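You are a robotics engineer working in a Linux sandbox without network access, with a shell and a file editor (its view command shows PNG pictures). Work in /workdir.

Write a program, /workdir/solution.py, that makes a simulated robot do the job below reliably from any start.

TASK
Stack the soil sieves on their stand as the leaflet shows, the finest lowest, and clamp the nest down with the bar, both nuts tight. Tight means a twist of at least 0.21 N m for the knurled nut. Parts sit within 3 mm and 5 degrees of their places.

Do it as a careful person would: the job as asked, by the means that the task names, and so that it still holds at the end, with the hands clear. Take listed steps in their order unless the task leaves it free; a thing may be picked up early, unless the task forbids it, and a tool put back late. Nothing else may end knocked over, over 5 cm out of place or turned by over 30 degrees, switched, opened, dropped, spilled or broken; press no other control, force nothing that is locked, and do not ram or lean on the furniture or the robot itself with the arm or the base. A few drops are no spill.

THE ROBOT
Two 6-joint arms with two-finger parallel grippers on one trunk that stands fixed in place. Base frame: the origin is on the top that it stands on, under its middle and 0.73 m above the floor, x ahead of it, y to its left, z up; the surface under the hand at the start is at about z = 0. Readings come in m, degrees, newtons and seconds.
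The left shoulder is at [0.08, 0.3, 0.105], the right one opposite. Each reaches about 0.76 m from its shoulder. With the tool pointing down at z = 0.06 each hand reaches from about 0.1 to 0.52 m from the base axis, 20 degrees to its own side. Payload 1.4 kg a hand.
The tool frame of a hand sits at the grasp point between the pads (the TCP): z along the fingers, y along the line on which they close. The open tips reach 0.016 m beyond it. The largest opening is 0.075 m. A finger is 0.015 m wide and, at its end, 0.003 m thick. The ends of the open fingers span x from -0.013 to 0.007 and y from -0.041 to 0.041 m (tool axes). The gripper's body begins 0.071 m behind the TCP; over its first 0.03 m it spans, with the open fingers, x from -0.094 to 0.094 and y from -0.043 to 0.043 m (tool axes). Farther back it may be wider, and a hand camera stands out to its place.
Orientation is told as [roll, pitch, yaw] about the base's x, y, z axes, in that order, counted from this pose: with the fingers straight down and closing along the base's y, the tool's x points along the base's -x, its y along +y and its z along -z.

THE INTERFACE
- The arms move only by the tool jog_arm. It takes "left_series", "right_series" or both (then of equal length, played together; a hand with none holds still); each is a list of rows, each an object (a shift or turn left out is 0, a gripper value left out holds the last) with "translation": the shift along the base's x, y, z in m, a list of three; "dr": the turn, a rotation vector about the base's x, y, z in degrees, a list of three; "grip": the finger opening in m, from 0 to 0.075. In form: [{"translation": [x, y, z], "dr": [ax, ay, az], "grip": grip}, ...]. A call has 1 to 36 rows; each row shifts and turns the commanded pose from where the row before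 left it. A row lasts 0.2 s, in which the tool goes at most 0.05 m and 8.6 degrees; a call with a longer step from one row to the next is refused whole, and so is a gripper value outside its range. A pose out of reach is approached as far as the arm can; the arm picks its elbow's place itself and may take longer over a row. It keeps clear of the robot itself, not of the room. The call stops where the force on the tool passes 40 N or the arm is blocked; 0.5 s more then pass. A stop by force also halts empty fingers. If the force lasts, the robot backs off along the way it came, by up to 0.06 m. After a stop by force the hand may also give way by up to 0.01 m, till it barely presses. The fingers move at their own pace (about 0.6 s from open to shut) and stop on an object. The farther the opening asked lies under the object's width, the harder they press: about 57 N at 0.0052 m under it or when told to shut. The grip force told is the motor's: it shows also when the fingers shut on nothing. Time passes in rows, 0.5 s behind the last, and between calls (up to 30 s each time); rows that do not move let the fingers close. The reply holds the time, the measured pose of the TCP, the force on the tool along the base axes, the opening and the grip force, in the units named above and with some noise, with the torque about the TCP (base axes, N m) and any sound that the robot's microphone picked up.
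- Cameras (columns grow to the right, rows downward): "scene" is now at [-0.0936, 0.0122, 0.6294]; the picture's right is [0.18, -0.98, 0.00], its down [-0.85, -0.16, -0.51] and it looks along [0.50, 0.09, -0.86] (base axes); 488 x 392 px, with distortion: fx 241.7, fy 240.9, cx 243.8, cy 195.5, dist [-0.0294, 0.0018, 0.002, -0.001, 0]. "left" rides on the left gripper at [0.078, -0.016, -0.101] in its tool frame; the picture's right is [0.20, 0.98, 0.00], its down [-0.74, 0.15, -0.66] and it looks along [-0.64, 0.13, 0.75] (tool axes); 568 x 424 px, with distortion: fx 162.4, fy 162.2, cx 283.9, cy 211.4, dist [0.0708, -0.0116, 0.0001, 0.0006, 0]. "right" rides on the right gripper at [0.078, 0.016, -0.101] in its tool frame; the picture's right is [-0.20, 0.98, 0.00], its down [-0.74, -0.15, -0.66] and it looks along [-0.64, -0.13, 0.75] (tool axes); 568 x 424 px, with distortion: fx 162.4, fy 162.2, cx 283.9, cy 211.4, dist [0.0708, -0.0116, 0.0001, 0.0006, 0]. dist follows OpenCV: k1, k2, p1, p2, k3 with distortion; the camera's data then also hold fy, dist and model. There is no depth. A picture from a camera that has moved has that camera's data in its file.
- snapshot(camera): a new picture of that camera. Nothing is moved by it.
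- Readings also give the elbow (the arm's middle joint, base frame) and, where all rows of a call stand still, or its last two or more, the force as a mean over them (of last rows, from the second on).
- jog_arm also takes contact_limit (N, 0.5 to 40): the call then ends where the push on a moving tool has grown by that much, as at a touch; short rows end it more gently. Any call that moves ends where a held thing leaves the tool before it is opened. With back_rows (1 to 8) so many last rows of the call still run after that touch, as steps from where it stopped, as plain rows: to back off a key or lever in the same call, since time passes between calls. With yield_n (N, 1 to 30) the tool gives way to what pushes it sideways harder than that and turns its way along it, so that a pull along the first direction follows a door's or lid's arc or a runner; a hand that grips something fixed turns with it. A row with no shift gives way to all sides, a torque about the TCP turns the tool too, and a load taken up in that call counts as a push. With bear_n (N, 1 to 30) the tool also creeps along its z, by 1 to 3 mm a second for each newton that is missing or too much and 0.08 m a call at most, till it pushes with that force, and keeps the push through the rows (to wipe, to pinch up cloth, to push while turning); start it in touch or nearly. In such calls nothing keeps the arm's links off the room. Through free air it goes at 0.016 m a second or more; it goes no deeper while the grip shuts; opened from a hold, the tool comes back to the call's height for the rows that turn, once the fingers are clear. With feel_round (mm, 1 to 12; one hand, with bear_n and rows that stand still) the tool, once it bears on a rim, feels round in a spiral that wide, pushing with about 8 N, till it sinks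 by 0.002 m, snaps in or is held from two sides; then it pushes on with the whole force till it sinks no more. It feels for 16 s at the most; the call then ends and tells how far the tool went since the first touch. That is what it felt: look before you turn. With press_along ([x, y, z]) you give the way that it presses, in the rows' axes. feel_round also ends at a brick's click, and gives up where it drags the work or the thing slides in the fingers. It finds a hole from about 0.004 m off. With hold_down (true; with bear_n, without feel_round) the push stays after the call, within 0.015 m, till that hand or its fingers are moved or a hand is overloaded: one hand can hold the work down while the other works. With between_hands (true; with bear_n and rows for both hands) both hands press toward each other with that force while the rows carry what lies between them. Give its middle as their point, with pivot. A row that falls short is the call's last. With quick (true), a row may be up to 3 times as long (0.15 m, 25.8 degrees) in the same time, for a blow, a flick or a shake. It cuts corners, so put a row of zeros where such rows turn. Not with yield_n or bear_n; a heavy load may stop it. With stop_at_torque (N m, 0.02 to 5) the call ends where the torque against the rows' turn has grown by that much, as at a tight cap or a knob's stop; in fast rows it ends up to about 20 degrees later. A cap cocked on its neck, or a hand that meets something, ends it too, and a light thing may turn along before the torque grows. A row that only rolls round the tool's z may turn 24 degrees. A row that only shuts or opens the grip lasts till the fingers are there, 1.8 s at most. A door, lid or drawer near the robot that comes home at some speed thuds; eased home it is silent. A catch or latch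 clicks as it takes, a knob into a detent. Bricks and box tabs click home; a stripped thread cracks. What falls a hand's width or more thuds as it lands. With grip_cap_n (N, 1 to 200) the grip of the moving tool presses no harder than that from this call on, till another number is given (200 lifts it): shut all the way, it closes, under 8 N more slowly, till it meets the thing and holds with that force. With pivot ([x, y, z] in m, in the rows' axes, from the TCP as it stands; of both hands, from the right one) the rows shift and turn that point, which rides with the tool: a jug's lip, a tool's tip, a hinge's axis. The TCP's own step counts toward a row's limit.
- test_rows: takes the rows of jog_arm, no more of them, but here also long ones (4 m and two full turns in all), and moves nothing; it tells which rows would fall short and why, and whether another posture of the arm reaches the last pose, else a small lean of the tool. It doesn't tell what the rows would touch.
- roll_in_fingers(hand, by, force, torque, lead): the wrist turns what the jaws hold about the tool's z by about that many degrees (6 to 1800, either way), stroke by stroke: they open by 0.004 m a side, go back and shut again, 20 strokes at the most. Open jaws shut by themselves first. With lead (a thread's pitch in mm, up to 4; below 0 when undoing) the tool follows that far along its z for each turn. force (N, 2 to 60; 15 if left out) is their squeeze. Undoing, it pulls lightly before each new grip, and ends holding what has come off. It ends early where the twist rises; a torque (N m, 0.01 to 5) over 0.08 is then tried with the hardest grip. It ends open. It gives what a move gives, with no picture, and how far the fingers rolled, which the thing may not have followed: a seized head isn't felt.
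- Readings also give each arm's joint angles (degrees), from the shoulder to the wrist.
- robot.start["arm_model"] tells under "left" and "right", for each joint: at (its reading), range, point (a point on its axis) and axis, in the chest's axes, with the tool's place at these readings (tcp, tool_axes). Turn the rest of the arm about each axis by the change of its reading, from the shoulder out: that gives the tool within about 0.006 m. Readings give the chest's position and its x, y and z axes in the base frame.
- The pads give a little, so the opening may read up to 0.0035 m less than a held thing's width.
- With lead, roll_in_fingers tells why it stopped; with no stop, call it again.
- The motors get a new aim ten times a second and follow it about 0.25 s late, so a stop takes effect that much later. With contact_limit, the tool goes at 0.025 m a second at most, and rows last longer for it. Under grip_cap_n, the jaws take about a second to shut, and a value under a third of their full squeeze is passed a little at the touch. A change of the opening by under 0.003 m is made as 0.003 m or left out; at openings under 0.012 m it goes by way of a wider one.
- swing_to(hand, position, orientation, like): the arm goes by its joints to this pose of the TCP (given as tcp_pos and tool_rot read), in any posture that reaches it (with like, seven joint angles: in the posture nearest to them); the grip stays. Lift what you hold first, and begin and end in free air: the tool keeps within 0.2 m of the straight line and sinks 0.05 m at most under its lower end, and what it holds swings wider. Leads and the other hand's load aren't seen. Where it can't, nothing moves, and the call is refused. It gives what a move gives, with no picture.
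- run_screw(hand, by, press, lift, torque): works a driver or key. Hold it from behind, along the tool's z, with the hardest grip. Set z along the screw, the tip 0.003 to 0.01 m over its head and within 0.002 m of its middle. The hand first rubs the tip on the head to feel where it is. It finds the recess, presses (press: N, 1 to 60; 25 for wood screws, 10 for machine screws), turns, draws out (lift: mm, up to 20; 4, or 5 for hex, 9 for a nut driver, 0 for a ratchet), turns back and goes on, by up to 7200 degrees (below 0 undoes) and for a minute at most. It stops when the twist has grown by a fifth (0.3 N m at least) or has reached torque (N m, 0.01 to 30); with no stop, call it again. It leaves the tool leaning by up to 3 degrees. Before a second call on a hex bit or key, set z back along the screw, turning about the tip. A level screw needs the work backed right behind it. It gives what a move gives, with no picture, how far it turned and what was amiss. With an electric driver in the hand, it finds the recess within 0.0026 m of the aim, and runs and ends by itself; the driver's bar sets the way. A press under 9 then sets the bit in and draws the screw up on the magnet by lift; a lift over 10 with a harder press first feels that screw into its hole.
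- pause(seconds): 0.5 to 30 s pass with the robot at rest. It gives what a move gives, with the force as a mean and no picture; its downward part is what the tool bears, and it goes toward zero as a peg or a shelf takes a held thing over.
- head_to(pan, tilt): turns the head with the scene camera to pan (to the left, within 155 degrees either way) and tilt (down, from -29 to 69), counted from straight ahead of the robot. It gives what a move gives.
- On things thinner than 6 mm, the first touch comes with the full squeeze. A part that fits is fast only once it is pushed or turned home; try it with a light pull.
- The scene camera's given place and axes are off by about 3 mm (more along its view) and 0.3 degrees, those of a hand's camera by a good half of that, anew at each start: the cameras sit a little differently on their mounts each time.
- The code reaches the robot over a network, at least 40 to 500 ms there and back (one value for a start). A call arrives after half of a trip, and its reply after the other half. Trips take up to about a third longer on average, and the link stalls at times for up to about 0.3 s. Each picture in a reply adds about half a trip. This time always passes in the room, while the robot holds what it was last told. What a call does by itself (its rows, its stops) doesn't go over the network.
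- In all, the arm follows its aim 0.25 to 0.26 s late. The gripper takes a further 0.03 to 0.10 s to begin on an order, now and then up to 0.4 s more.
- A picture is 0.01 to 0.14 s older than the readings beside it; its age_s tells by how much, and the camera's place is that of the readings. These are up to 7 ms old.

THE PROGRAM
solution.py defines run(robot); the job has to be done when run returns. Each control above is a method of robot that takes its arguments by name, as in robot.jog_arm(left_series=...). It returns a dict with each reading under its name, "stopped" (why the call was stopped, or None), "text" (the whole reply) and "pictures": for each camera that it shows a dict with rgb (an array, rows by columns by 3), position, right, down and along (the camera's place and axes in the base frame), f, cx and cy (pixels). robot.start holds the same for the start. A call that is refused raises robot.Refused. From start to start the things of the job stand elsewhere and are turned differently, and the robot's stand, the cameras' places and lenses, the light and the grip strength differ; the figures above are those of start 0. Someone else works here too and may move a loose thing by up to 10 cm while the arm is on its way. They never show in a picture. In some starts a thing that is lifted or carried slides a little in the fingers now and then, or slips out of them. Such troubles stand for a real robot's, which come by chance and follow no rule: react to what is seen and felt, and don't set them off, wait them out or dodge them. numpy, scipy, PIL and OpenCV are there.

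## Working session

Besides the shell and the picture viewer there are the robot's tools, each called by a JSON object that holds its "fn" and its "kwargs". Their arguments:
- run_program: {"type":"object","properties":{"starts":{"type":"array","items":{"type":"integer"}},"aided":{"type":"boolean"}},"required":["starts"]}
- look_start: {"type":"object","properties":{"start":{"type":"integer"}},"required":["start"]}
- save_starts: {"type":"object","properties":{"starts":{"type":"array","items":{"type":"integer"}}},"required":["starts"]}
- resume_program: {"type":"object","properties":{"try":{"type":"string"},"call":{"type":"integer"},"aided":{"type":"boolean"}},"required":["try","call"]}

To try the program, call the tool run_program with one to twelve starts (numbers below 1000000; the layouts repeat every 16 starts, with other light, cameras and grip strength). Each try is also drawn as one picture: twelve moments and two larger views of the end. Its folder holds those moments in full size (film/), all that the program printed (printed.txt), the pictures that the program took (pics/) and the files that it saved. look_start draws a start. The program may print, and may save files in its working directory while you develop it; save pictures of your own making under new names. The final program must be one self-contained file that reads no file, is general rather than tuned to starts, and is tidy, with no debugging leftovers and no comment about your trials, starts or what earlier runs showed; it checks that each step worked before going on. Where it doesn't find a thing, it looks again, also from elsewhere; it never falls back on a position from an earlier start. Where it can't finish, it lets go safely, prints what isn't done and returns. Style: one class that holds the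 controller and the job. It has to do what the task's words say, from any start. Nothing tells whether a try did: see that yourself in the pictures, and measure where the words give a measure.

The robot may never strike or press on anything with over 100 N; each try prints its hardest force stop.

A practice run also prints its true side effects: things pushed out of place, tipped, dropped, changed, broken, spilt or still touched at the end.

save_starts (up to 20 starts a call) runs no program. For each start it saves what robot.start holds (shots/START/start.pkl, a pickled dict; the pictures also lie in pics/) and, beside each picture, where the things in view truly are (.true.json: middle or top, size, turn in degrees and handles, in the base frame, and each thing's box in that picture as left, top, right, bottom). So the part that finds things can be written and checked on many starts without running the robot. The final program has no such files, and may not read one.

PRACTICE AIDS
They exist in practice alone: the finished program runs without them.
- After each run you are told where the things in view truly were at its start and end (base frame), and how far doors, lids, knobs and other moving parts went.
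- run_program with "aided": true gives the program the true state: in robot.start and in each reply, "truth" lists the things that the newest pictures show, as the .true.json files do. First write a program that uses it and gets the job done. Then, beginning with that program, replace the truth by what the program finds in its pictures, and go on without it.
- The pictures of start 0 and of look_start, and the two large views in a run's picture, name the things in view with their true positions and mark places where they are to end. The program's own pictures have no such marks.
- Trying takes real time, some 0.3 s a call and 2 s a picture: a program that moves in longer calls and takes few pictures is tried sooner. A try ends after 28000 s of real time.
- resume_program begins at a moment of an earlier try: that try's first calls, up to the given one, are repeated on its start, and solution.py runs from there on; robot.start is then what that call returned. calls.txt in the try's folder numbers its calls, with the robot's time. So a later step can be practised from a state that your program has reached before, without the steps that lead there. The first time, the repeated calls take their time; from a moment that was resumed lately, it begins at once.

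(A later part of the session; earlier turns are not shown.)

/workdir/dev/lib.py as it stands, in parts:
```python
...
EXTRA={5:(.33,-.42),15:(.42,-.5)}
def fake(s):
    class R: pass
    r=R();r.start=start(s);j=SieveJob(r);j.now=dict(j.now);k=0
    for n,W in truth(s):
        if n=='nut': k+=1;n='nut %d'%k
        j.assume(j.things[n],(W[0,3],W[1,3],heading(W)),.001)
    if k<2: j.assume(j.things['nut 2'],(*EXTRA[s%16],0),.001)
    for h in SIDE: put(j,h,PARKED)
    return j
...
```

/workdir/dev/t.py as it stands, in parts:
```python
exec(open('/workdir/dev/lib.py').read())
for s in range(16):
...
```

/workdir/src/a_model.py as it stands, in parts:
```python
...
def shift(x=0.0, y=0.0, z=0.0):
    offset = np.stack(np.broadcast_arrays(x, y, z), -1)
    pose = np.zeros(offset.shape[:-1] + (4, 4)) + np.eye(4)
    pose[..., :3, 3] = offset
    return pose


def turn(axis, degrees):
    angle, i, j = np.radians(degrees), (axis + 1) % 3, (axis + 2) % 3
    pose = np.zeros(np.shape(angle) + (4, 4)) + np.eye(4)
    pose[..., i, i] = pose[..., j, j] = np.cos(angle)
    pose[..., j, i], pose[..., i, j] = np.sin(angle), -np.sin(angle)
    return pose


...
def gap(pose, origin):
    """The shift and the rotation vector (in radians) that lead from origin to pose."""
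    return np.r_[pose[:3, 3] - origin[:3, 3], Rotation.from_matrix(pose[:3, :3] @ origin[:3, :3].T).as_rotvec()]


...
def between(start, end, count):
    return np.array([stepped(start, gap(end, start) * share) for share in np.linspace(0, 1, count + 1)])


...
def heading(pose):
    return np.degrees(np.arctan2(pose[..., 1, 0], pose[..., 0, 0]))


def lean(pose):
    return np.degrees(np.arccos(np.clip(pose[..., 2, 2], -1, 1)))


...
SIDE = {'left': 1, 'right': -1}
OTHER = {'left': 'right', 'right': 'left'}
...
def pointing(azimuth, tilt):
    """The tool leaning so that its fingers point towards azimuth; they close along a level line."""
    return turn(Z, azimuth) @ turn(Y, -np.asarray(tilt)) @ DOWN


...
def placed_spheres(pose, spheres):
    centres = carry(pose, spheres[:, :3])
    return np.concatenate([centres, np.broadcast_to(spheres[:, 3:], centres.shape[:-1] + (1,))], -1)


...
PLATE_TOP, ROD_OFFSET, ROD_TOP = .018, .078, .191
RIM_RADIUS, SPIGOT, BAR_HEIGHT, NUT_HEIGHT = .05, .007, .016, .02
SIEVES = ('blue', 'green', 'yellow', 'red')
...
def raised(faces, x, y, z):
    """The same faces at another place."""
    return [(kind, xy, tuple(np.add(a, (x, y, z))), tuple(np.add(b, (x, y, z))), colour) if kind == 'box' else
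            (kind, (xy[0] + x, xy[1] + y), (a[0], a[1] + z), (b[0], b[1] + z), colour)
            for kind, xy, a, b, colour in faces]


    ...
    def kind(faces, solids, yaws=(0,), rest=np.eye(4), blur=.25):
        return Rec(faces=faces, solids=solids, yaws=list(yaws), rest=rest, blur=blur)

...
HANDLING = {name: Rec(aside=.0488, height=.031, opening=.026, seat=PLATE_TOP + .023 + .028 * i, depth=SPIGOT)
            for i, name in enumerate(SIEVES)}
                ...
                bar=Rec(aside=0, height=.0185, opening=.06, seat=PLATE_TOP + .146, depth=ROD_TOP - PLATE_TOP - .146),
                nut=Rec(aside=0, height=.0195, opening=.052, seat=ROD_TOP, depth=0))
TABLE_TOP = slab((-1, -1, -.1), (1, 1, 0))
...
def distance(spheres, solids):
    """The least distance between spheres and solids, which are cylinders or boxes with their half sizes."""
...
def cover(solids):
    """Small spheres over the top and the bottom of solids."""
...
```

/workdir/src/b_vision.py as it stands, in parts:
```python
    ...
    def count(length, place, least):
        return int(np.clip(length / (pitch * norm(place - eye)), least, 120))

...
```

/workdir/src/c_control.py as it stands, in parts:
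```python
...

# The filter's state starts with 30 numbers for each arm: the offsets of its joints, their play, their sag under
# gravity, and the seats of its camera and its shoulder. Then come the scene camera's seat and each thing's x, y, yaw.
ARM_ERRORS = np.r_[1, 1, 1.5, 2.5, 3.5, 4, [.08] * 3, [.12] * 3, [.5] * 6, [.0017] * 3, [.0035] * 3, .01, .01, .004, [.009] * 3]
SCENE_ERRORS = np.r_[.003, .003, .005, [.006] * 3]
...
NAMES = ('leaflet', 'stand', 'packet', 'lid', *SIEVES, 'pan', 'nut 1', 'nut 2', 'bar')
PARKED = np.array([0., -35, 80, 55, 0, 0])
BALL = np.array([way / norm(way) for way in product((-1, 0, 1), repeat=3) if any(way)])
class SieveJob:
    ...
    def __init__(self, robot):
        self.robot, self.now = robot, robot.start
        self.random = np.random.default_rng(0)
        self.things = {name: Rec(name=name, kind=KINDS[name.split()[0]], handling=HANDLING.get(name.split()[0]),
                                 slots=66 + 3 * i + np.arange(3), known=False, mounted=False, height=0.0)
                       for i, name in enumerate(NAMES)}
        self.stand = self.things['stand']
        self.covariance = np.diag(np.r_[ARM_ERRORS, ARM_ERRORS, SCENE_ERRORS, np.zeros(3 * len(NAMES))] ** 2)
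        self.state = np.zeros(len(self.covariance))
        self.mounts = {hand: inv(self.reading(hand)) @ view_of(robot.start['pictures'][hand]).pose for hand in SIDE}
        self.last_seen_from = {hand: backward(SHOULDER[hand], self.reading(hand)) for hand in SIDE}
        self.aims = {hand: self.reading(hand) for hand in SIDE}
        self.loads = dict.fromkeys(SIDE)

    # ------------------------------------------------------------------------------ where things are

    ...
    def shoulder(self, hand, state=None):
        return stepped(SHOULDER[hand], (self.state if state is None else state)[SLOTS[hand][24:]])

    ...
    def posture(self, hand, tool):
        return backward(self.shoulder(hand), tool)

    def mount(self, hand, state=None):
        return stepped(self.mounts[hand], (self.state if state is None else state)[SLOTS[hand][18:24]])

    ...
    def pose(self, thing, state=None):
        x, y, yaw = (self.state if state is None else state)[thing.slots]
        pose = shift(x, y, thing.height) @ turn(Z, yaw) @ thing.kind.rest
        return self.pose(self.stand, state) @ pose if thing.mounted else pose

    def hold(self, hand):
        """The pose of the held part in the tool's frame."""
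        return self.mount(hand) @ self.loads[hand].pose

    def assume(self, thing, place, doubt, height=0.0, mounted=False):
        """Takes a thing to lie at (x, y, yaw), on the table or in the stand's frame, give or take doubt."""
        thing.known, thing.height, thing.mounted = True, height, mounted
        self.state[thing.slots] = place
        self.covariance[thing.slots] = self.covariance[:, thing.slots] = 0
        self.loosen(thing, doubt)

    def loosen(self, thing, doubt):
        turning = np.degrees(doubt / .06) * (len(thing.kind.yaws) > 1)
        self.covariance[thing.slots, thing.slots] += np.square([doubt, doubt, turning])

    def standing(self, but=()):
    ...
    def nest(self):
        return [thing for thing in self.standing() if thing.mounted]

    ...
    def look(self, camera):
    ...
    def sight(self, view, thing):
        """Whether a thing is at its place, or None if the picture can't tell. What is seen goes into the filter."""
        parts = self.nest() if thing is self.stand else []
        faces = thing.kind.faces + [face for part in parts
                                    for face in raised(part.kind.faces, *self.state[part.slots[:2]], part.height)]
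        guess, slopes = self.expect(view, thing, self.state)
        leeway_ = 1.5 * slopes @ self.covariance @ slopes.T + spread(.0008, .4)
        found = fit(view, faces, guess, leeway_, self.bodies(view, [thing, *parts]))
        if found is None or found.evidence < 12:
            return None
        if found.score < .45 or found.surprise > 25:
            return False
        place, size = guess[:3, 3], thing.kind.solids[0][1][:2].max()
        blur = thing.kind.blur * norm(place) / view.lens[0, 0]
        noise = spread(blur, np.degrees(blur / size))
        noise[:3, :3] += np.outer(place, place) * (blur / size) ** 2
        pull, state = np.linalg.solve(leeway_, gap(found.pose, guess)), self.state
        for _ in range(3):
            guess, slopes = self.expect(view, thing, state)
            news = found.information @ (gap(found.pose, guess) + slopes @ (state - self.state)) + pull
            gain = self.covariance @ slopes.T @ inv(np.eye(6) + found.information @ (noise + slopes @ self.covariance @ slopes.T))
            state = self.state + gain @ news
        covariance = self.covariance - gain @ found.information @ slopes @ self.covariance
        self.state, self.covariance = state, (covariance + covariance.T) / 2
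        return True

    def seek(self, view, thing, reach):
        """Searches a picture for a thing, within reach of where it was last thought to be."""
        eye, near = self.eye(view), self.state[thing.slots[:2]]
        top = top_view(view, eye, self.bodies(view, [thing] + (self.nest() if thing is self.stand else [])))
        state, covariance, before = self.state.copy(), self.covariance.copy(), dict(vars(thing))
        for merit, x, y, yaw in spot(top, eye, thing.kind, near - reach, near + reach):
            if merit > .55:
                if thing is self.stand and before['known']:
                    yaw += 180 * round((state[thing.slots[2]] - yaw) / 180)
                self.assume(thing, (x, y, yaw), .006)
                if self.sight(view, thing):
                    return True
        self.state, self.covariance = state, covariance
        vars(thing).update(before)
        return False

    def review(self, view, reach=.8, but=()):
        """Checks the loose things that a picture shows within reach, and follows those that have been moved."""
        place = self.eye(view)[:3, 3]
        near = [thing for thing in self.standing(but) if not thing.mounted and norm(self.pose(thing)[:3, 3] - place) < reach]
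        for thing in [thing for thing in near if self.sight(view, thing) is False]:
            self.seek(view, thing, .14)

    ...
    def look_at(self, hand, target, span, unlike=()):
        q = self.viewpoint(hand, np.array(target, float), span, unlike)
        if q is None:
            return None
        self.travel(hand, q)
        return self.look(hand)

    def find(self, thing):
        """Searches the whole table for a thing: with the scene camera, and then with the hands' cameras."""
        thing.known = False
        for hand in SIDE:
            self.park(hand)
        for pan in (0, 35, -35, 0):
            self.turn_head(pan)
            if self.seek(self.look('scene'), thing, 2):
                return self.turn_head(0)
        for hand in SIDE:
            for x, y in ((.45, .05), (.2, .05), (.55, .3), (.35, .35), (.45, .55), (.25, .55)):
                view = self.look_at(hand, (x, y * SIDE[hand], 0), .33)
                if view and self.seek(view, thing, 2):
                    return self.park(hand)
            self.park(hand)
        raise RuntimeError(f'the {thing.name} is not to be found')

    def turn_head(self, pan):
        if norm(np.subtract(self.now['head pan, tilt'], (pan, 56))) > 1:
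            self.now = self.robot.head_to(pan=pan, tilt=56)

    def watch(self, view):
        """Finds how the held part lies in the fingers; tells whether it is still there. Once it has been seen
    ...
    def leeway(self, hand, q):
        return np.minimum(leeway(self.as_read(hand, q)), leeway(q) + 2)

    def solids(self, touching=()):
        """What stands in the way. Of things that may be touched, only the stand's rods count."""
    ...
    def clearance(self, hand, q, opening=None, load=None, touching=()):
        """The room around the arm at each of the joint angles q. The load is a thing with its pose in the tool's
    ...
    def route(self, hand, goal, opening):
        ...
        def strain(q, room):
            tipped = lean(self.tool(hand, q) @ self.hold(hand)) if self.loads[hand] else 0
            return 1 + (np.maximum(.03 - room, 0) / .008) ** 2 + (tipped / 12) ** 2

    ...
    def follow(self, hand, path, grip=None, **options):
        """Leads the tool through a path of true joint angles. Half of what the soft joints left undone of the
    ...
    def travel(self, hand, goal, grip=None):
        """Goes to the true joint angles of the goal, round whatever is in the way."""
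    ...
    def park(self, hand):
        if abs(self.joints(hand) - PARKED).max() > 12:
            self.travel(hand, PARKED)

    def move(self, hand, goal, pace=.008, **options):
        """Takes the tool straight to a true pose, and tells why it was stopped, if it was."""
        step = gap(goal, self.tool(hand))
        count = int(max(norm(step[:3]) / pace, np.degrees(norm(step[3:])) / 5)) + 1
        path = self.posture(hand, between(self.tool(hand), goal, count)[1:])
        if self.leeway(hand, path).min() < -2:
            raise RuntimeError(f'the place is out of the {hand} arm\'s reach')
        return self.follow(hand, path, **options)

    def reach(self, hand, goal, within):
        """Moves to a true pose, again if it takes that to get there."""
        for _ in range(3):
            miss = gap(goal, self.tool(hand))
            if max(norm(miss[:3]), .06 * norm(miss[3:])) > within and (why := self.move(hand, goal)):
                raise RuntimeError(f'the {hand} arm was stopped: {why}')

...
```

```bash
cd /workdir; cut -c1-190 runs/021_start6/out.txt | head -75; grep -h "w 0.00" runs/0*/out.txt | awk '{for(i=1;i<=NF;i++) if($i=="w") print $(i+1), int($(i+2))}' | sort | uniq -c | sort -k2 | head -40
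```

```text
  route right 3 0.2s room 0.008
  #104 jog_ r 18 t188.7 [0.2857, -0.3089, 0.4696] F [0.6, 0.9, 2.5] T [-0.01, -0.03, -0.02] w 0.026 0.1   
CHOOSE yellow 1.96 left tilt 28 [-0.005  -0.0488  0.031 ] 1.4s
  route left 3 0.2s room 0.022
  #105 jog_ l 15 t194.0 [0.352, 0.1359, 0.0721] F [0.0, -0.1, 1.4] T [0.0, 0.05, -0.02] w 0.0258 0.1   
  #106 jog_ l 2 t195.0 [0.3509, 0.136, 0.0684] F [2.7, -0.9, 0.6] T [-0.02, 0.06, -0.03] w 0.0258 0.0   
  @107 l sight yellow True sc 0.71 ev 236 su 1.5 d [-0.6  0.1  1.3  0.1 -0.   0.1] [0.3893 0.1573 0.    ]
  #108 jog_ l 3 t196.5 [0.3513, 0.1337, 0.056] F [0.7, 1.3, 1.9] T [-0.02, 0.03, -0.05] w 0.0258 0.1   
  @109 l sight yellow True sc 0.73 ev 243 su 1.1 d [ 0.2 -0.4  0.5  0.3  0.   0. ] [0.3894 0.1573 0.    ]
  #110 jog_ l 11 t199.7 [0.3515, 0.1343, 0.0273] F [0.9, -0.8, 1.8] T [-0.01, 0.05, 0.01] w 0.0258 0.1   {'contact_limit': 20}
  @111 l sight yellow True sc 0.64 ev 235 su 1.0 d [ 0.8  0.1 -0.2  0.2  0.  -0.1] [0.3895 0.1573 0.    ]
  #112 jog_ l 1 t201.0 [0.3517, 0.1346, 0.0267] F [-2.4, 0.7, 0.8] T [-0.05, 0.03, -0.01] w 0.003 54.3   
  #113 jog_ l 5 t202.6 [0.3515, 0.1351, 0.0542] F [0.5, -0.2, -3.0] T [-0.01, -0.02, -0.01] w 0.003 54.3   
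  @114 l watch yellow True sc 0.72 ev 215 su 1.0 d [-0.2  0.7 -1.  -0.   0.5  0.4] [ 9.7 48.3 27.5] lean 0.5
  route left 6 0.6s room 0.010
  #115 jog_ l 18 t207.9 [0.3509, -0.0414, 0.1444] F [-1.9, -0.6, 1.6] T [0.04, 0.07, 0.03] w 0.003 54.0   
  @116 l watch yellow True sc 0.79 ev 205 su 0.2 d [-0.   0.  -0.1  0.  -0.  -0. ] [ 9.7 48.3 27.5] lean 0.5
  @116 l sight stand True sc 0.66 ev 425 su 1.3 d [ 1.2 -0.6  0.2  0.1  0.1 -0.2] [ 0.3881 -0.0195 89.9938]
  #117 jog_ l 5 t210.1 [0.352, -0.0404, 0.1363] F [-0.4, -1.3, 1.2] T [0.04, 0.06, 0.07] w 0.003 53.3   
  @118 l watch yellow True sc 0.80 ev 205 su 0.3 d [-0.   0.  -0.2  0.  -0.   0. ] [ 9.8 48.3 27.5] lean 0.4
  @118 l sight stand True sc 0.66 ev 412 su 0.6 d [ 0.5  0.2  0.1 -0.1  0.  -0.2] [ 0.3881 -0.0195 89.9999]
   miss [-0.9319  0.736  10.4146  0.3411  0.2169 -0.0264]
  #119 jog_ l 6 t212.6 [0.353, -0.0408, 0.1277] F [0.0, -1.5, 1.3] T [0.06, 0.01, -0.01] w 0.003 53.6   
  @120 l watch yellow True sc 0.85 ev 196 su 0.3 d [-0.   0.1 -0.2 -0.   0.   0. ] [ 9.8 48.3 27.5] lean 0.3
  @120 l sight stand True sc 0.66 ev 409 su 0.4 d [-0.1  0.   0.   0.1 -0.1 -0.2] [ 0.3881 -0.0195 89.9997]
   miss [ 0.185   0.3896  1.8044  0.2916  0.1217 -0.1158]
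  #121 jog_ l 1 t214.2 [0.3535, -0.0412, 0.1262] F [2.6, -3.2, 1.6] T [0.01, 0.02, 0.01] w 0.026 0.0   
  #122 jog_ l 5 t215.8 [0.3549, -0.0433, 0.1532] F [-2.4, 2.2, -1.7] T [-0.03, -0.05, -0.01] w 0.026 0.1   
  @123 l sight stand True sc 0.67 ev 684 su 1.7 d [-0.4 -0.  -0.3  0.2 -0.5 -0.1] [ 0.3881 -0.0195 89.9909]
  @123 l sight yellow True sc 0.75 ev 248 su 0.4 d [ 0.7  0.3 -0.1  0.1  0.   0.1] [ 0.0008 -0.0007  0.    ]
== MARK yellow 123 real 36 [([0.39, -0.018, 0.096], 0), ([0.391, -0.017, 0.115], 0)]
  route left 3 0.2s room 0.008
  #124 jog_ l 18 t220.9 [0.2833, 0.3029, 0.4511] F [-0.1, 0.8, 2.7] T [-0.02, 0.08, -0.03] w 0.026 0.0   
CHOOSE red 1.99 right tilt 28 [-0.005   0.0488  0.031 ] 1.3s
  route right 3 0.2s room 0.022
  #125 jog_ r 14 t225.9 [0.2425, -0.1532, 0.0804] F [-1.2, -1.0, 0.2] T [-0.04, 0.04, 0.02] w 0.026 0.0   
  @126 r sight red True sc 0.81 ev 245 su 0.5 d [-0.8 -0.2 -0.2  0.1 -0.1 -0.1] [ 0.2717 -0.201   0.    ]
  #127 jog_ r 3 t227.4 [0.2433, -0.1538, 0.0663] F [-0.4, 0.7, 1.1] T [-0.03, 0.05, 0.02] w 0.026 0.1   
  @128 r sight red True sc 0.80 ev 248 su 1.8 d [-1.1 -0.1 -0.1  0.1 -0.1 -0.3] [ 0.2718 -0.2011  0.    ]
  #129 jog_ r 11 t230.6 [0.2432, -0.1531, 0.0404] F [-0.1, -0.7, 1.4] T [-0.01, 0.04, 0.02] w 0.026 0.0   {'contact_limit': 20}
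  @130 r sight red True sc 0.79 ev 240 su 0.5 d [ 0.6  0.   0.   0.  -0.  -0.1] [ 0.2717 -0.201   0.    ]
  #131 jog_ r 1 t231.9 [0.243, -0.1535, 0.0399] F [1.9, 0.3, 2.6] T [-0.02, 0.07, 0.05] w 0.003 54.1   
  #132 jog_ r 5 t233.5 [0.243, -0.1533, 0.069] F [-0.1, -0.8, -2.3] T [0.05, 0.0, 0.01] w 0.003 54.6   
  @133 r watch red True sc 0.83 ev 222 su 1.0 d [-0.3  0.7 -1.1 -0.1 -0.7 -0.6] [ 10.8 -49.3  29.7] lean 1.0
  route right 4 0.4s room 0.010
  #134 jog_ r 14 t237.7 [0.3503, 0.0204, 0.1848] F [-2.5, -4.0, -2.6] T [0.03, -0.01, -0.01] w 0.003 53.6   
  @135 r watch red True sc 0.78 ev 214 su 0.2 d [ 0.  -0.1  0.   0.   0.   0. ] [ 10.8 -49.3  29.7] lean 0.1
  @135 r sight stand True sc 0.67 ev 430 su 0.9 d [ 0.4 -0.2  0.4  0.1  0.   0.3] [ 0.3881 -0.0195 89.9895]
  #136 jog_ r 4 t239.7 [0.3506, 0.0215, 0.1815] F [-1.1, -1.5, 0.0] T [-0.06, 0.03, 0.01] w 0.003 54.0   
  @137 r watch red True sc 0.77 ev 214 su 0.2 d [ 0.  -0.1  0.  -0.1  0.   0. ] [ 10.8 -49.3  29.8] lean 0.3
  @137 r sight stand True sc 0.64 ev 433 su 2.1 d [ 0.7 -0.7  0.8  0.2  0.1  0.3] [ 0.3882 -0.0195 89.9904]
   miss [-0.5563 -1.599  13.2215 -0.2654  0.0686 -0.2843]
  #138 jog_ r 3 t241.5 [0.3515, 0.0222, 0.178] F [1.8, 2.1, 1.6] T [-0.01, 0.05, -0.03] w 0.003 54.5   
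  @139 r watch red True sc 0.77 ev 214 su 0.2 d [ 0.  -0.1  0.  -0.   0.   0. ] [ 10.9 -49.3  29.8] lean 0.2
  @139 r sight stand True sc 0.66 ev 434 su 0.6 d [-0.2  0.   0.5  0.  -0.   0.2] [ 0.3882 -0.0195 89.983 ]
   miss [ 0.3518 -0.7897  9.6868 -0.2509 -0.0562 -0.0028]
  #140 jog_ r 6 t243.9 [0.3515, 0.0232, 0.1693] F [0.5, 1.9, 1.1] T [-0.05, 0.04, -0.04] w 0.003 54.2   
  @141 r watch red True sc 0.69 ev 204 su 0.2 d [ 0. -0. -0. -0.  0.  0.] [ 11.  -49.3  29.8] lean 0.2
  @141 r sight stand True sc 0.67 ev 437 su 0.7 d [ 0.3 -0.6  0.4 -0.   0.   0.1] [ 0.3882 -0.0195 89.9838]
   miss [ 0.644   0.1009  1.1166 -0.0994 -0.22    0.093 ]
  #142 jog_ r 1 t245.6 [0.3522, 0.0227, 0.1692] F [-1.0, -0.5, -1.7] T [-0.05, 0.0, -0.02] w 0.026 0.2   
  #143 jog_ r 5 t247.2 [0.3526, 0.0244, 0.1983] F [-3.2, -2.4, -2.5] T [-0.03, -0.05, -0.01] w 0.026 0.0   
  @144 r sight stand True sc 0.65 ev 663 su 1.1 d [ 0.4 -0.2  0.2 -0.2 -0.3 -0.1] [ 0.3882 -0.0195 89.9862]
  @144 r sight red True sc 0.69 ev 248 su 0.8 d [ 1.  -0.3 -0.1 -0.1 -0.1 -0.2] [0.0006 0.     0.    ]
== MARK red 144 real 71 [([0.39, -0.018, 0.096], 0), ([0.39, -0.017, 0.143], 0)]
  route right 3 0.1s room 0.013
  #145 jog_ r 15 t251.7 [0.291, -0.3093, 0.4645] F [-0.1, 0.2, 2.0] T [-0.05, 0.06, 0.02] w 0.026 0.1   
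CHOOSE lid 1.96 right tilt 36 [-0.005   0.      0.0295] 0.6s
  route right 3 0.2s room 0.023
  #146 jog_ r 24 t258.1 [0.2435, 0.2255, 0.0912] F [0.0, 0.6, 1.4] T [-0.05, 0.03, -0.04] w 0.0439 0.1   
  #147 jog_ r 2 t259.1 [0.2435, 0.2264, 0.0896] F [-2.4, -4.8, -0.9] T [0.01, -0.01, -0.03] w 0.0439 0.0   
  @148 r sight lid True sc 0.85 ev 158 su 0.9 d [ 0.6 -0.4  0.5 -0.3  0.1  0. ] [0.2483 0.2122 0.    ]
  #149 jog_ r 3 t260.6 [0.2427, 0.2282, 0.0764] F [1.0, -0.3, 1.1] T [-0.07, 0.01, -0.03] w 0.0439 0.0   
  @150 r sight lid True sc 0.85 ev 170 su 1.7 d [ 1.1 -0.4  0.1 -0.2  0.  -0. ] [0.2483 0.2122 0.    ]
  #151 jog_ r 11 t263.7 [0.2422, 0.229, 0.049] F [1.4, 0.7, 1.6] T [-0.06, 0.01, -0.04] w 0.0439 0.1   {'contact_limit': 20}
      4 0.0028 53
      3 0.0028 54
     34 0.003 53
     45 0.003 54
```

```bash
cd /workdir; cp -r src dev/src_ctx4; python3 - <<'EOF'
import re
p='src/c_control.py';s=open(p).read()
def rep(a,b,n=1):
    global s
    assert s.count(a)>=1,a
    s=s.replace(a,b)
rep("""# The filter's state starts with 30 numbers for each arm: the offsets of its joints, their play, their sag under
# gravity, and the seats of its camera and its shoulder. Then come the scene camera's seat and each thing's x, y, yaw.""",
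"""# The filter's state starts with 30 numbers for each arm: the offsets of its joints, their play, their sag under
# gravity, and the seats of its camera and its shoulder. Then come the scene camera's seat, and x, y, z and yaw
# of each thing: on the table, or in the stand's frame once it is mounted.""")
rep("""slots=66 + 3 * i + np.arange(3), known=False, mounted=False, height=0.0)
                       for i, name in enumerate(NAMES)}
        self.stand = self.things['stand']""","""slots=66 + 4 * i + np.arange(4), known=False, mounted=False, seated=False,
                                 rod=0, down=False, tight=False)
                       for i, name in enumerate(NAMES)}
        self.stand = self.things['stand']
        self.stack = [self.things[name] for name in ('pan', *SIEVES, 'lid', 'bar')]
        self.nuts = [self.things['nut 1'], self.things['nut 2']]""")
rep("np.zeros(3 * len(NAMES))","np.zeros(4 * len(NAMES))")
rep("""        x, y, yaw = (self.state if state is None else state)[thing.slots]
        pose = shift(x, y, thing.height) @ turn(Z, yaw) @ thing.kind.rest""","""        x, y, z, yaw = (self.state if state is None else state)[thing.slots]
        pose = shift(x, y, z) @ turn(Z, yaw) @ thing.kind.rest""")
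rep("""    def assume(self, thing, place, doubt, height=0.0, mounted=False):
        \"\"\"Takes a thing to lie at (x, y, yaw), on the table or in the stand's frame, give or take doubt.\"\"\"
        thing.known, thing.height, thing.mounted = True, height, mounted
        self.state[thing.slots] = place
        self.covariance[thing.slots] = self.covariance[:, thing.slots] = 0
        self.loosen(thing, doubt)

    def loosen(self, thing, doubt):
        turning = np.degrees(doubt / .06) * (len(thing.kind.yaws) > 1)
        self.covariance[thing.slots, thing.slots] += np.square([doubt, doubt, turning])
""","""    def assume(self, thing, place, doubt, mounted=False):
        \"\"\"Takes a thing to lie at (x, y, z, yaw), give or take doubt.\"\"\"
        thing.known, thing.mounted = True, mounted
        self.state[thing.slots] = place
        self.covariance[thing.slots] = self.covariance[:, thing.slots] = 0
        self.loosen(thing, doubt, doubt * mounted)

    def loosen(self, thing, across, up=0):
        turning = np.degrees(across / .06) * (len(thing.kind.yaws) > 1)
        self.covariance[thing.slots, thing.slots] += np.square([across, across, up, turning])
""")
rep("""        faces = thing.kind.faces + [face for part in parts
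                                    for face in raised(part.kind.faces, *self.state[part.slots[:2]], part.height)]""",
"""        faces = thing.kind.faces + [face for part in parts for face in raised(part.kind.faces, *self.state[part.slots[:3]])]""")
rep("state[thing.slots[2]] - yaw","state[thing.slots[3]] - yaw")
rep("self.assume(thing, (x, y, yaw), .006)","self.assume(thing, (x, y, 0, yaw), .006)")
rep("""            return 1 + (np.maximum(.03 - room, 0) / .008) ** 2 + (tipped / 12) ** 2""",
"""            low = np.maximum(.09 - self.tool(hand, q)[:, 2, 3], 0)
            return 1 + (np.maximum(.03 - room, 0) / .008) ** 2 + (low / .02) ** 2 + (tipped / 12) ** 2""")
open(p,'w').write(s)

p='src/a_model.py';s=open(p).read()
rep("nut=Rec(aside=0, height=.0195, opening=.052, seat=ROD_TOP, depth=0))","nut=Rec(aside=0, height=.0195, opening=.05, seat=ROD_TOP - .004, depth=.004))\nBAR_TOP, PITCH = HANDLING['bar'].seat + BAR_HEIGHT, .00125")
open(p,'w').write(s)
EOF
cat > src/d_job.py <<'EOF'

    # -------------------------------------------------------------------------------------- planning

    def seat(self, part):
        """The true pose that a part is to take on the stand."""
        return self.pose(self.stand) @ shift(part.rod * ROD_OFFSET, 0, part.handling.seat)

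    def grips(self, part):
        """The tool's poses in a part's frame that hold it."""
        return [shift(-.005, aside, part.handling.height) @ pointing(0, tilt)
                for tilt in range(20, 50, 4) for aside in {part.handling.aside, -part.handling.aside}]

    def stance(self, hand, part, place, grip, rise, touching):
        """The merit of the best way to turn a grip round a part at a place, and the tool's pose for that.
        The merit is below zero if there is no way."""
        tools = place @ turn(Z, np.array([0, 180]) if part.name == 'bar' else np.arange(0, 360, 6)) @ grip
        low, high = self.posture(hand, tools), self.posture(hand, shift(z=rise) @ tools)
        free = np.minimum(self.leeway(hand, low), self.leeway(hand, high))
        if free.max() < 1:
            return -1, None
        tools, low, high, free = (values[free >= 1] for values in (tools, low, high, free))
        room = np.minimum(self.clearance(hand, low, part.handling.opening, (), touching),
                          self.clearance(hand, high, part.handling.opening, (part, inv(grip)), touching))
        awkward = abs(low[:, 4:]).sum(1) / 1000 + np.maximum(75 - low[:, 2], 0) / 100 + abs(lean(grip) - 152) / 200
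        merit = np.where(room > .002, 1 + np.minimum(free, 10) / 10 + np.minimum(room, .02) / .02 - awkward, -1)
        return merit.max(), tools[merit.argmax()]

    def stance_to_take(self, hand, part, grip):
        return self.stance(hand, part, self.pose(part), grip, HOVER, [part] + [self.stand, *self.nest()] * part.mounted)

    def stance_to_fit(self, hand, part, grip):
        return self.stance(hand, part, self.seat(part), grip, part.handling.depth + .012, [self.stand, *self.nest()])

    def choose(self, part):
        """The hand and the grip that serve best to take a part and to fit it, or else just to take it."""
        plans = []
        for hand, grip in product(SIDE, self.grips(part)):
            take = self.stance_to_take(hand, part, grip)[0]
            if take > 0:
                plans.append((max(min(take, self.stance_to_fit(hand, part, grip)[0]), take / 100), hand, grip))
        return max(plans, key=lambda plan: plan[0], default=(-1, None, None))

    def choose_rod(self, nut):
        """Gives a nut the free rod that leaves the best plans for both nuts."""
        other, = (each for each in self.nuts if each is not nut)
        if other.mounted:
            nut.rod = -other.rod
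            return
        merits = {}
        for rod in (-1, 1):
            nut.rod, other.rod = rod, -rod
            merits[rod] = sum(self.choose(each)[0] for each in self.nuts if each.known)
        nut.rod = max(merits, key=merits.get)

    def arc(self, hand, place, grip):
        """The longest clockwise sweep that a grip can make round a nut at a place, as a list of turns."""
        turns = np.arange(0, -720, -7.5)
        low, high = (self.posture(hand, place @ shift(z=rise) @ turn(Z, turns) @ grip) for rise in (-.007, .016))
        good = np.minimum(self.leeway(hand, low), self.leeway(hand, high)) > 2
        if good.any():
            good[good] = self.clearance(hand, low[good], HANDLING['nut'].opening, (), [self.stand, *self.nest()]) > .006
        return max(np.split(turns, np.flatnonzero(~good)), key=len)[1:22]

    # --------------------------------------------------------------------------------------- the job

    def survey(self):
        """Finds the things, and learns each arm's errors from a few looks at the stand."""
        self.park_both()
        self.turn_head(0)
        view = self.look('scene')
        for thing in self.things.values():
            self.seek(view, thing, 2)
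        for thing in self.things.values():
            if not thing.known and thing.name != 'packet':
                self.find(thing)
        for hand in SIDE:
            visited = []
            for span in (.36, .3, .26, .24, .24):
                view = self.look_at(hand, self.pose(self.stand)[:3, 3] + (0, 0, .05), span, visited)
                if view:
                    visited.append(view.q)
                    if self.sight(view, self.stand):
                        self.review(view, .4, [self.stand])
            self.park(hand)
        self.surveyed = True

    def approach(self, hand, part, tool):
        """Brings the open fingers down round a part, and sees on the way that it is still there."""
        grasp = inv(self.pose(part)) @ tool
        self.travel(hand, self.posture(hand, shift(z=HOVER) @ tool), part.handling.opening)
        for rise in (HOVER, .027, 0):
            goal = shift(z=rise) @ self.pose(part) @ grasp
            if rise:
                self.reach(hand, goal, .002)
            elif self.move(hand, goal, .003, contact_limit=20) and gap(self.tool(hand), goal)[2] > .004:
                raise RuntimeError(f'the fingers met something over the {part.name}')
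            view = self.look(hand)
            if part.mounted:
                self.sight(view, self.stand)
            if not self.sight(view, part):
                if part.mounted or not self.seek(view, part, .14):
                    self.lose(part)
                raise RuntimeError(f'the {part.name} was not where it had been')
            if rise == HOVER:
                self.review(view, .25, [part])
        self.reach(hand, self.pose(part) @ grasp, .0015)

    def take(self, hand, part, grip):
        """Picks a part up and makes sure that it hangs in the fingers."""
        self.approach(hand, part, self.stance_to_take(hand, part, grip)[1])
        self.loads[hand] = Rec(thing=part, pose=inv(self.tool(hand) @ self.mount(hand)) @ self.pose(part), seen=False)
        self.grip(hand, 0)
        self.lose(part)
        self.move(hand, shift(z=HOVER) @ self.tool(hand))
        if not self.watch(self.look(hand)):
            raise RuntimeError(f'the {part.name} is not in the fingers')

    def lose(self, part):
        part.known = part.mounted = part.seated = part.down = part.tight = False

    def release(self, hand, mounted):
        """Lets go of the held part where it is, rises, and tells whether it is seen to have stayed there."""
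        part = self.loads[hand].thing
        there = self.tool(hand) @ self.hold(hand)
        if mounted:
            self.assume(part, (*(inv(self.pose(self.stand)) @ there)[:2, 3], part.handling.seat, 0), .0015, True)
        else:
            self.assume(part, (*there[:2, 3], 0, heading(there)), .003)
        self.grip(hand, part.handling.opening)
        self.loads[hand] = None
        self.reach(hand, shift(z=.027) @ self.tool(hand), .004)
        view = self.look(hand)
        if mounted:
            self.sight(view, self.stand)
        return self.sight(view, part)

    def lower(self, hand, place, rise, pace=.002, **options):
        """Brings the held part to some height over a place on the stand, and measures its gap to that place."""
        part = self.loads[hand].thing
        self.move(hand, shift(z=rise) @ self.seat(part) @ place @ inv(self.hold(hand)), pace, **options)
        self.observe(hand)
        return gap(self.tool(hand) @ self.hold(hand), self.seat(part) @ place)

    def observe(self, hand):
        """Looks at the held part and at the stand with what is on it."""
        view, part = self.look(hand), self.loads[hand].thing
        if not self.watch(view):
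            raise RuntimeError(f'the {part.name} is not seen in the fingers')
        if self.sight(view, self.stand) is False:
            print('the stand is not as it was')

    def fit_part(self, hand, tool):
        """Sets the held part into its seat. It is lined up on the way down, and again if it does not go in."""
        part = self.loads[hand].thing
        depth, grip = part.handling.depth, inv(self.hold(hand))
        turns = self.arc(hand, self.seat(part), grip) if part.rod else []
        place = turn(Z, turns[0] if len(turns) else heading(inv(self.seat(part)) @ tool @ self.hold(hand)))
        self.travel(hand, self.posture(hand, shift(z=depth + .012) @ self.seat(part) @ place @ grip))
        self.observe(hand)
        for _ in range(4):
            for above in (.008, .004, .003, .002):
                miss = self.lower(hand, place, depth + above)
                lined_up = norm(miss[:2]) + ROD_OFFSET * abs(miss[5]) * (part.name == 'bar') < .0013
                if lined_up and above < .005:
                    break
            if norm(miss[:2]) < .0025 and self.lower(hand, place, depth - .004, .001)[2] < depth - .002:
                break
        else:
            raise RuntimeError(f'the {part.name} does not go into its seat')
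        if part.rod:
            self.follow(hand, self.posture(hand, self.seat(part) @ turn(Z, turns[1:]) @ inv(self.hold(hand))), stop_at_torque=.3)
            self.observe(hand)
        else:
            for _ in range(4):
                miss = self.lower(hand, place, .001, contact_limit=20)
                if norm(miss[:2]) < .0012 and miss[2] < .0025:
                    break
        if not self.release(hand, True):
            print('NOT SEEN after release')
        off = self.pose(part)[:3, 3] - self.seat(part)[:3, 3]
        print('   SEAT', part.name, (off * 1e3).round(1))
        part.seated = True
        if not part.rod:
            self.assume(part, (*self.state[part.slots[:2]], part.handling.seat, 0), .0003, True)

    def lay_down(self, hand):
        """Puts the held part on a free spot from where a hand can take it straight to its seat."""
        part, grip = self.loads[hand].thing, inv(self.hold(hand))
        plans = [(self.stance_to_fit(*plan)[0], *plan) for plan in product(SIDE, [part], self.grips(part))]
        plans = [plan[1:] for plan in sorted(plans, key=lambda plan: -plan[0])[:4]]
        others, body = self.solids([part]), cover(part.kind.solids)
        best, tool = 0, None
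        for x, y, yaw in self.random.uniform((.12, -.4, 0), (.5, .4, 180), (400, 3)):
            spot_ = shift(x, y) @ turn(Z, yaw)
            if distance(placed_spheres(spot_, body), others) > .02:
                merit, pose = self.stance(hand, part, spot_, grip, HOVER, [part])
                if merit > best:
                    merit = min(merit, max(self.stance(taker, part, spot_, regrip, HOVER, [part])[0] for taker, _, regrip in plans))
                best, tool = max((best, tool), (merit, pose), key=lambda pair: pair[0])
        if tool is None:
            raise RuntimeError(f'there is no room to lay the {part.name} down')
        place = tool @ self.hold(hand)
        self.travel(hand, self.posture(hand, shift(z=HOVER) @ tool))
        view = self.look(hand)
        self.review(view, .3)
        if not self.watch(view) or distance(placed_spheres(place, body), self.solids([part])) < .01:
            raise RuntimeError(f'the {part.name} cannot be laid down here')
        self.move(hand, place @ inv(self.hold(hand)), .003, contact_limit=20)
        if not self.release(hand, False):
            self.lose(part)

    def install(self, part):
        """Takes a part to its seat, by way of the table if no one grip will do."""
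        for _ in range(4):
            hand = next((hand for hand, load in self.loads.items() if load), None)
            if hand is None:
                self.park_both()
                self.review(self.look('scene'))
                if not part.known:
                    self.find(part)
                if part in self.nuts:
                    self.choose_rod(part)
                _, hand, grip = self.choose(part)
                if hand is None:
                    self.pull_nearer(part)
                    continue
                self.take(hand, part, grip)
            merit, tool = self.stance_to_fit(hand, part, inv(self.hold(hand)))
            if merit > 0:
                return self.fit_part(hand, tool)
            self.lay_down(hand)
        raise RuntimeError(f'no grip takes the {part.name} to its seat')

    def pull_nearer(self, part):
        """Pinches the far bar askew, and slides it over the table to where it can be gripped squarely."""
        for skew in (15, 25, 35, 45):
            grips = [shift(along) @ turn(Z, side * skew) @ grip for along in (-.04, 0, .04) for side in (-1, 1) for grip in self.grips(part)]
            merit, tool, hand = max(((*self.stance_to_take(hand, part, grip), hand) for hand in SIDE for grip in grips), key=lambda plan: plan[0])
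            if merit > 0 and part.name == 'bar':
                break
        else:
            raise RuntimeError(f'the {part.name} is out of reach')
        print('SKEW', skew, merit, hand, inv(self.pose(part)) @ tool)
        self.approach(hand, part, tool)
        grip, start = inv(self.pose(part)) @ self.tool(hand), self.pose(part)
        others, body = self.solids([part]), cover(part.kind.solids)
        best, goal = 0, None
        for x, y, yaw in self.random.uniform((-.1, -.1, -50), (.1, .1, 50), (300, 3)):
            way = between(start, shift(x, y) @ start @ turn(Z, yaw), 8)
            room = distance(placed_spheres(way, body), others)
            if room.min() > min(room[0] - .002, .025) and self.leeway(hand, self.posture(hand, way @ grip)).min() > 0:
                merit = max(self.stance(hand, part, way[-1], regrip, HOVER, [part])[0] for regrip in self.grips(part)[2::2])
                best, goal = max((best, goal), (merit, way[-1]), key=lambda pair: pair[0])
        if goal is None:
            raise RuntimeError('there is no room to pull the bar nearer')
        self.grip(hand, 0)
        self.move(hand, shift(z=.002) @ goal @ grip, .006)
        self.assume(part, (*goal[:2, 3], 0, heading(goal)), .01)
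        self.grip(hand, .075)
        self.reach(hand, shift(z=HOVER) @ self.tool(hand), .004)
        if not self.seek(self.look(hand), part, .06):
            self.lose(part)

    def screw(self, nut, floor):
        """Turns a nut clockwise, stroke by stroke, until its foot is down at floor or it is tight."""
        plans = [(hand, grip, self.arc(hand, self.seat(nut), grip)) for hand in SIDE for grip in self.grips(nut)]
        hand, grip, turns = max(plans, key=lambda plan: len(plan[2]) - abs(lean(plan[1]) - 152) / 8)
        print('ARC', hand, 180 - lean(grip), turns[0], turns[-1])
        self.park(OTHER[hand])
        self.approach(hand, nut, self.pose(nut) @ turn(Z, turns[len(turns) // 2]) @ grip)
        height = nut.slots[2]

        def turned():
            return turns[0] + (heading(inv(self.pose(nut)) @ self.tool(hand) @ inv(grip)) - turns[0] + 270) % 360 - 270

        def sweep(end, pace, sink=0.0, **options):
            way = np.linspace((turned(), 0), (end, sink), int(abs(end - turned()) / pace) + 2)[1:]
            return self.follow(hand, self.posture(hand, self.pose(nut) @ shift(z=-way[:, 1]) @ turn(Z, way[:, 0]) @ grip), **options)

        for _ in range(45):
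            left = (self.state[height] - floor) / PITCH * 360
            if left < 30:
                break
            sweep(turns[0], 8)
            view = self.look(hand)
            self.sight(view, self.stand)
            if self.sight(view, nut) is False:
                raise RuntimeError(f'the {nut.name} is not seen on its rod')
            self.grip(hand, 0)
            near = self.state[height] < BAR_TOP + .001
            why = sweep(max(turns[-1], turns[0] - left), 3 if near else 8, .001, stop_at_torque=.3)
            self.state[height] -= PITCH * (turns[0] - turned()) / 360
            self.loosen(nut, 0, .0002)
            print('   STROKE %.0f z %.4f' % (turns[0] - turned(), self.state[height]), why)
            self.stroked(nut)
            self.grip(hand, nut.handling.opening)
            if why:
                nut.tight = True
                break
        self.reach(hand, shift(z=.027) @ self.tool(hand), .004)
        nut.down = True
EOF
python3 - <<'EOF'
p='/workdir/src/c_control.py';s=open(p).read()
s=s.replace("""        for hand in SIDE:
            self.park(hand)
        for pan in""","""        self.park_both()
        for pan in""")
s=s.replace("""    def move(self, hand, goal""","""    def park_both(self):
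        for hand in SIDE:
            self.park(hand)

    def move(self, hand, goal""")
s=s.replace("PARKED = np","HOVER = .04\nPARKED = np")
s=s.replace("        self.loads = dict.fromkeys(SIDE)\n","        self.loads = dict.fromkeys(SIDE)\n        self.surveyed = False\n")
open(p,'w').write(s)
p='/workdir/dev/lib.py';s=open(p).read()
s=s.replace("(W[0,3],W[1,3],heading(W))","(W[0,3],W[1,3],0,heading(W))").replace("(*EXTRA[s%16],0)","(*EXTRA[s%16],0,0)")
open(p,'w').write(s)
EOF
```

```text
(no output)
```

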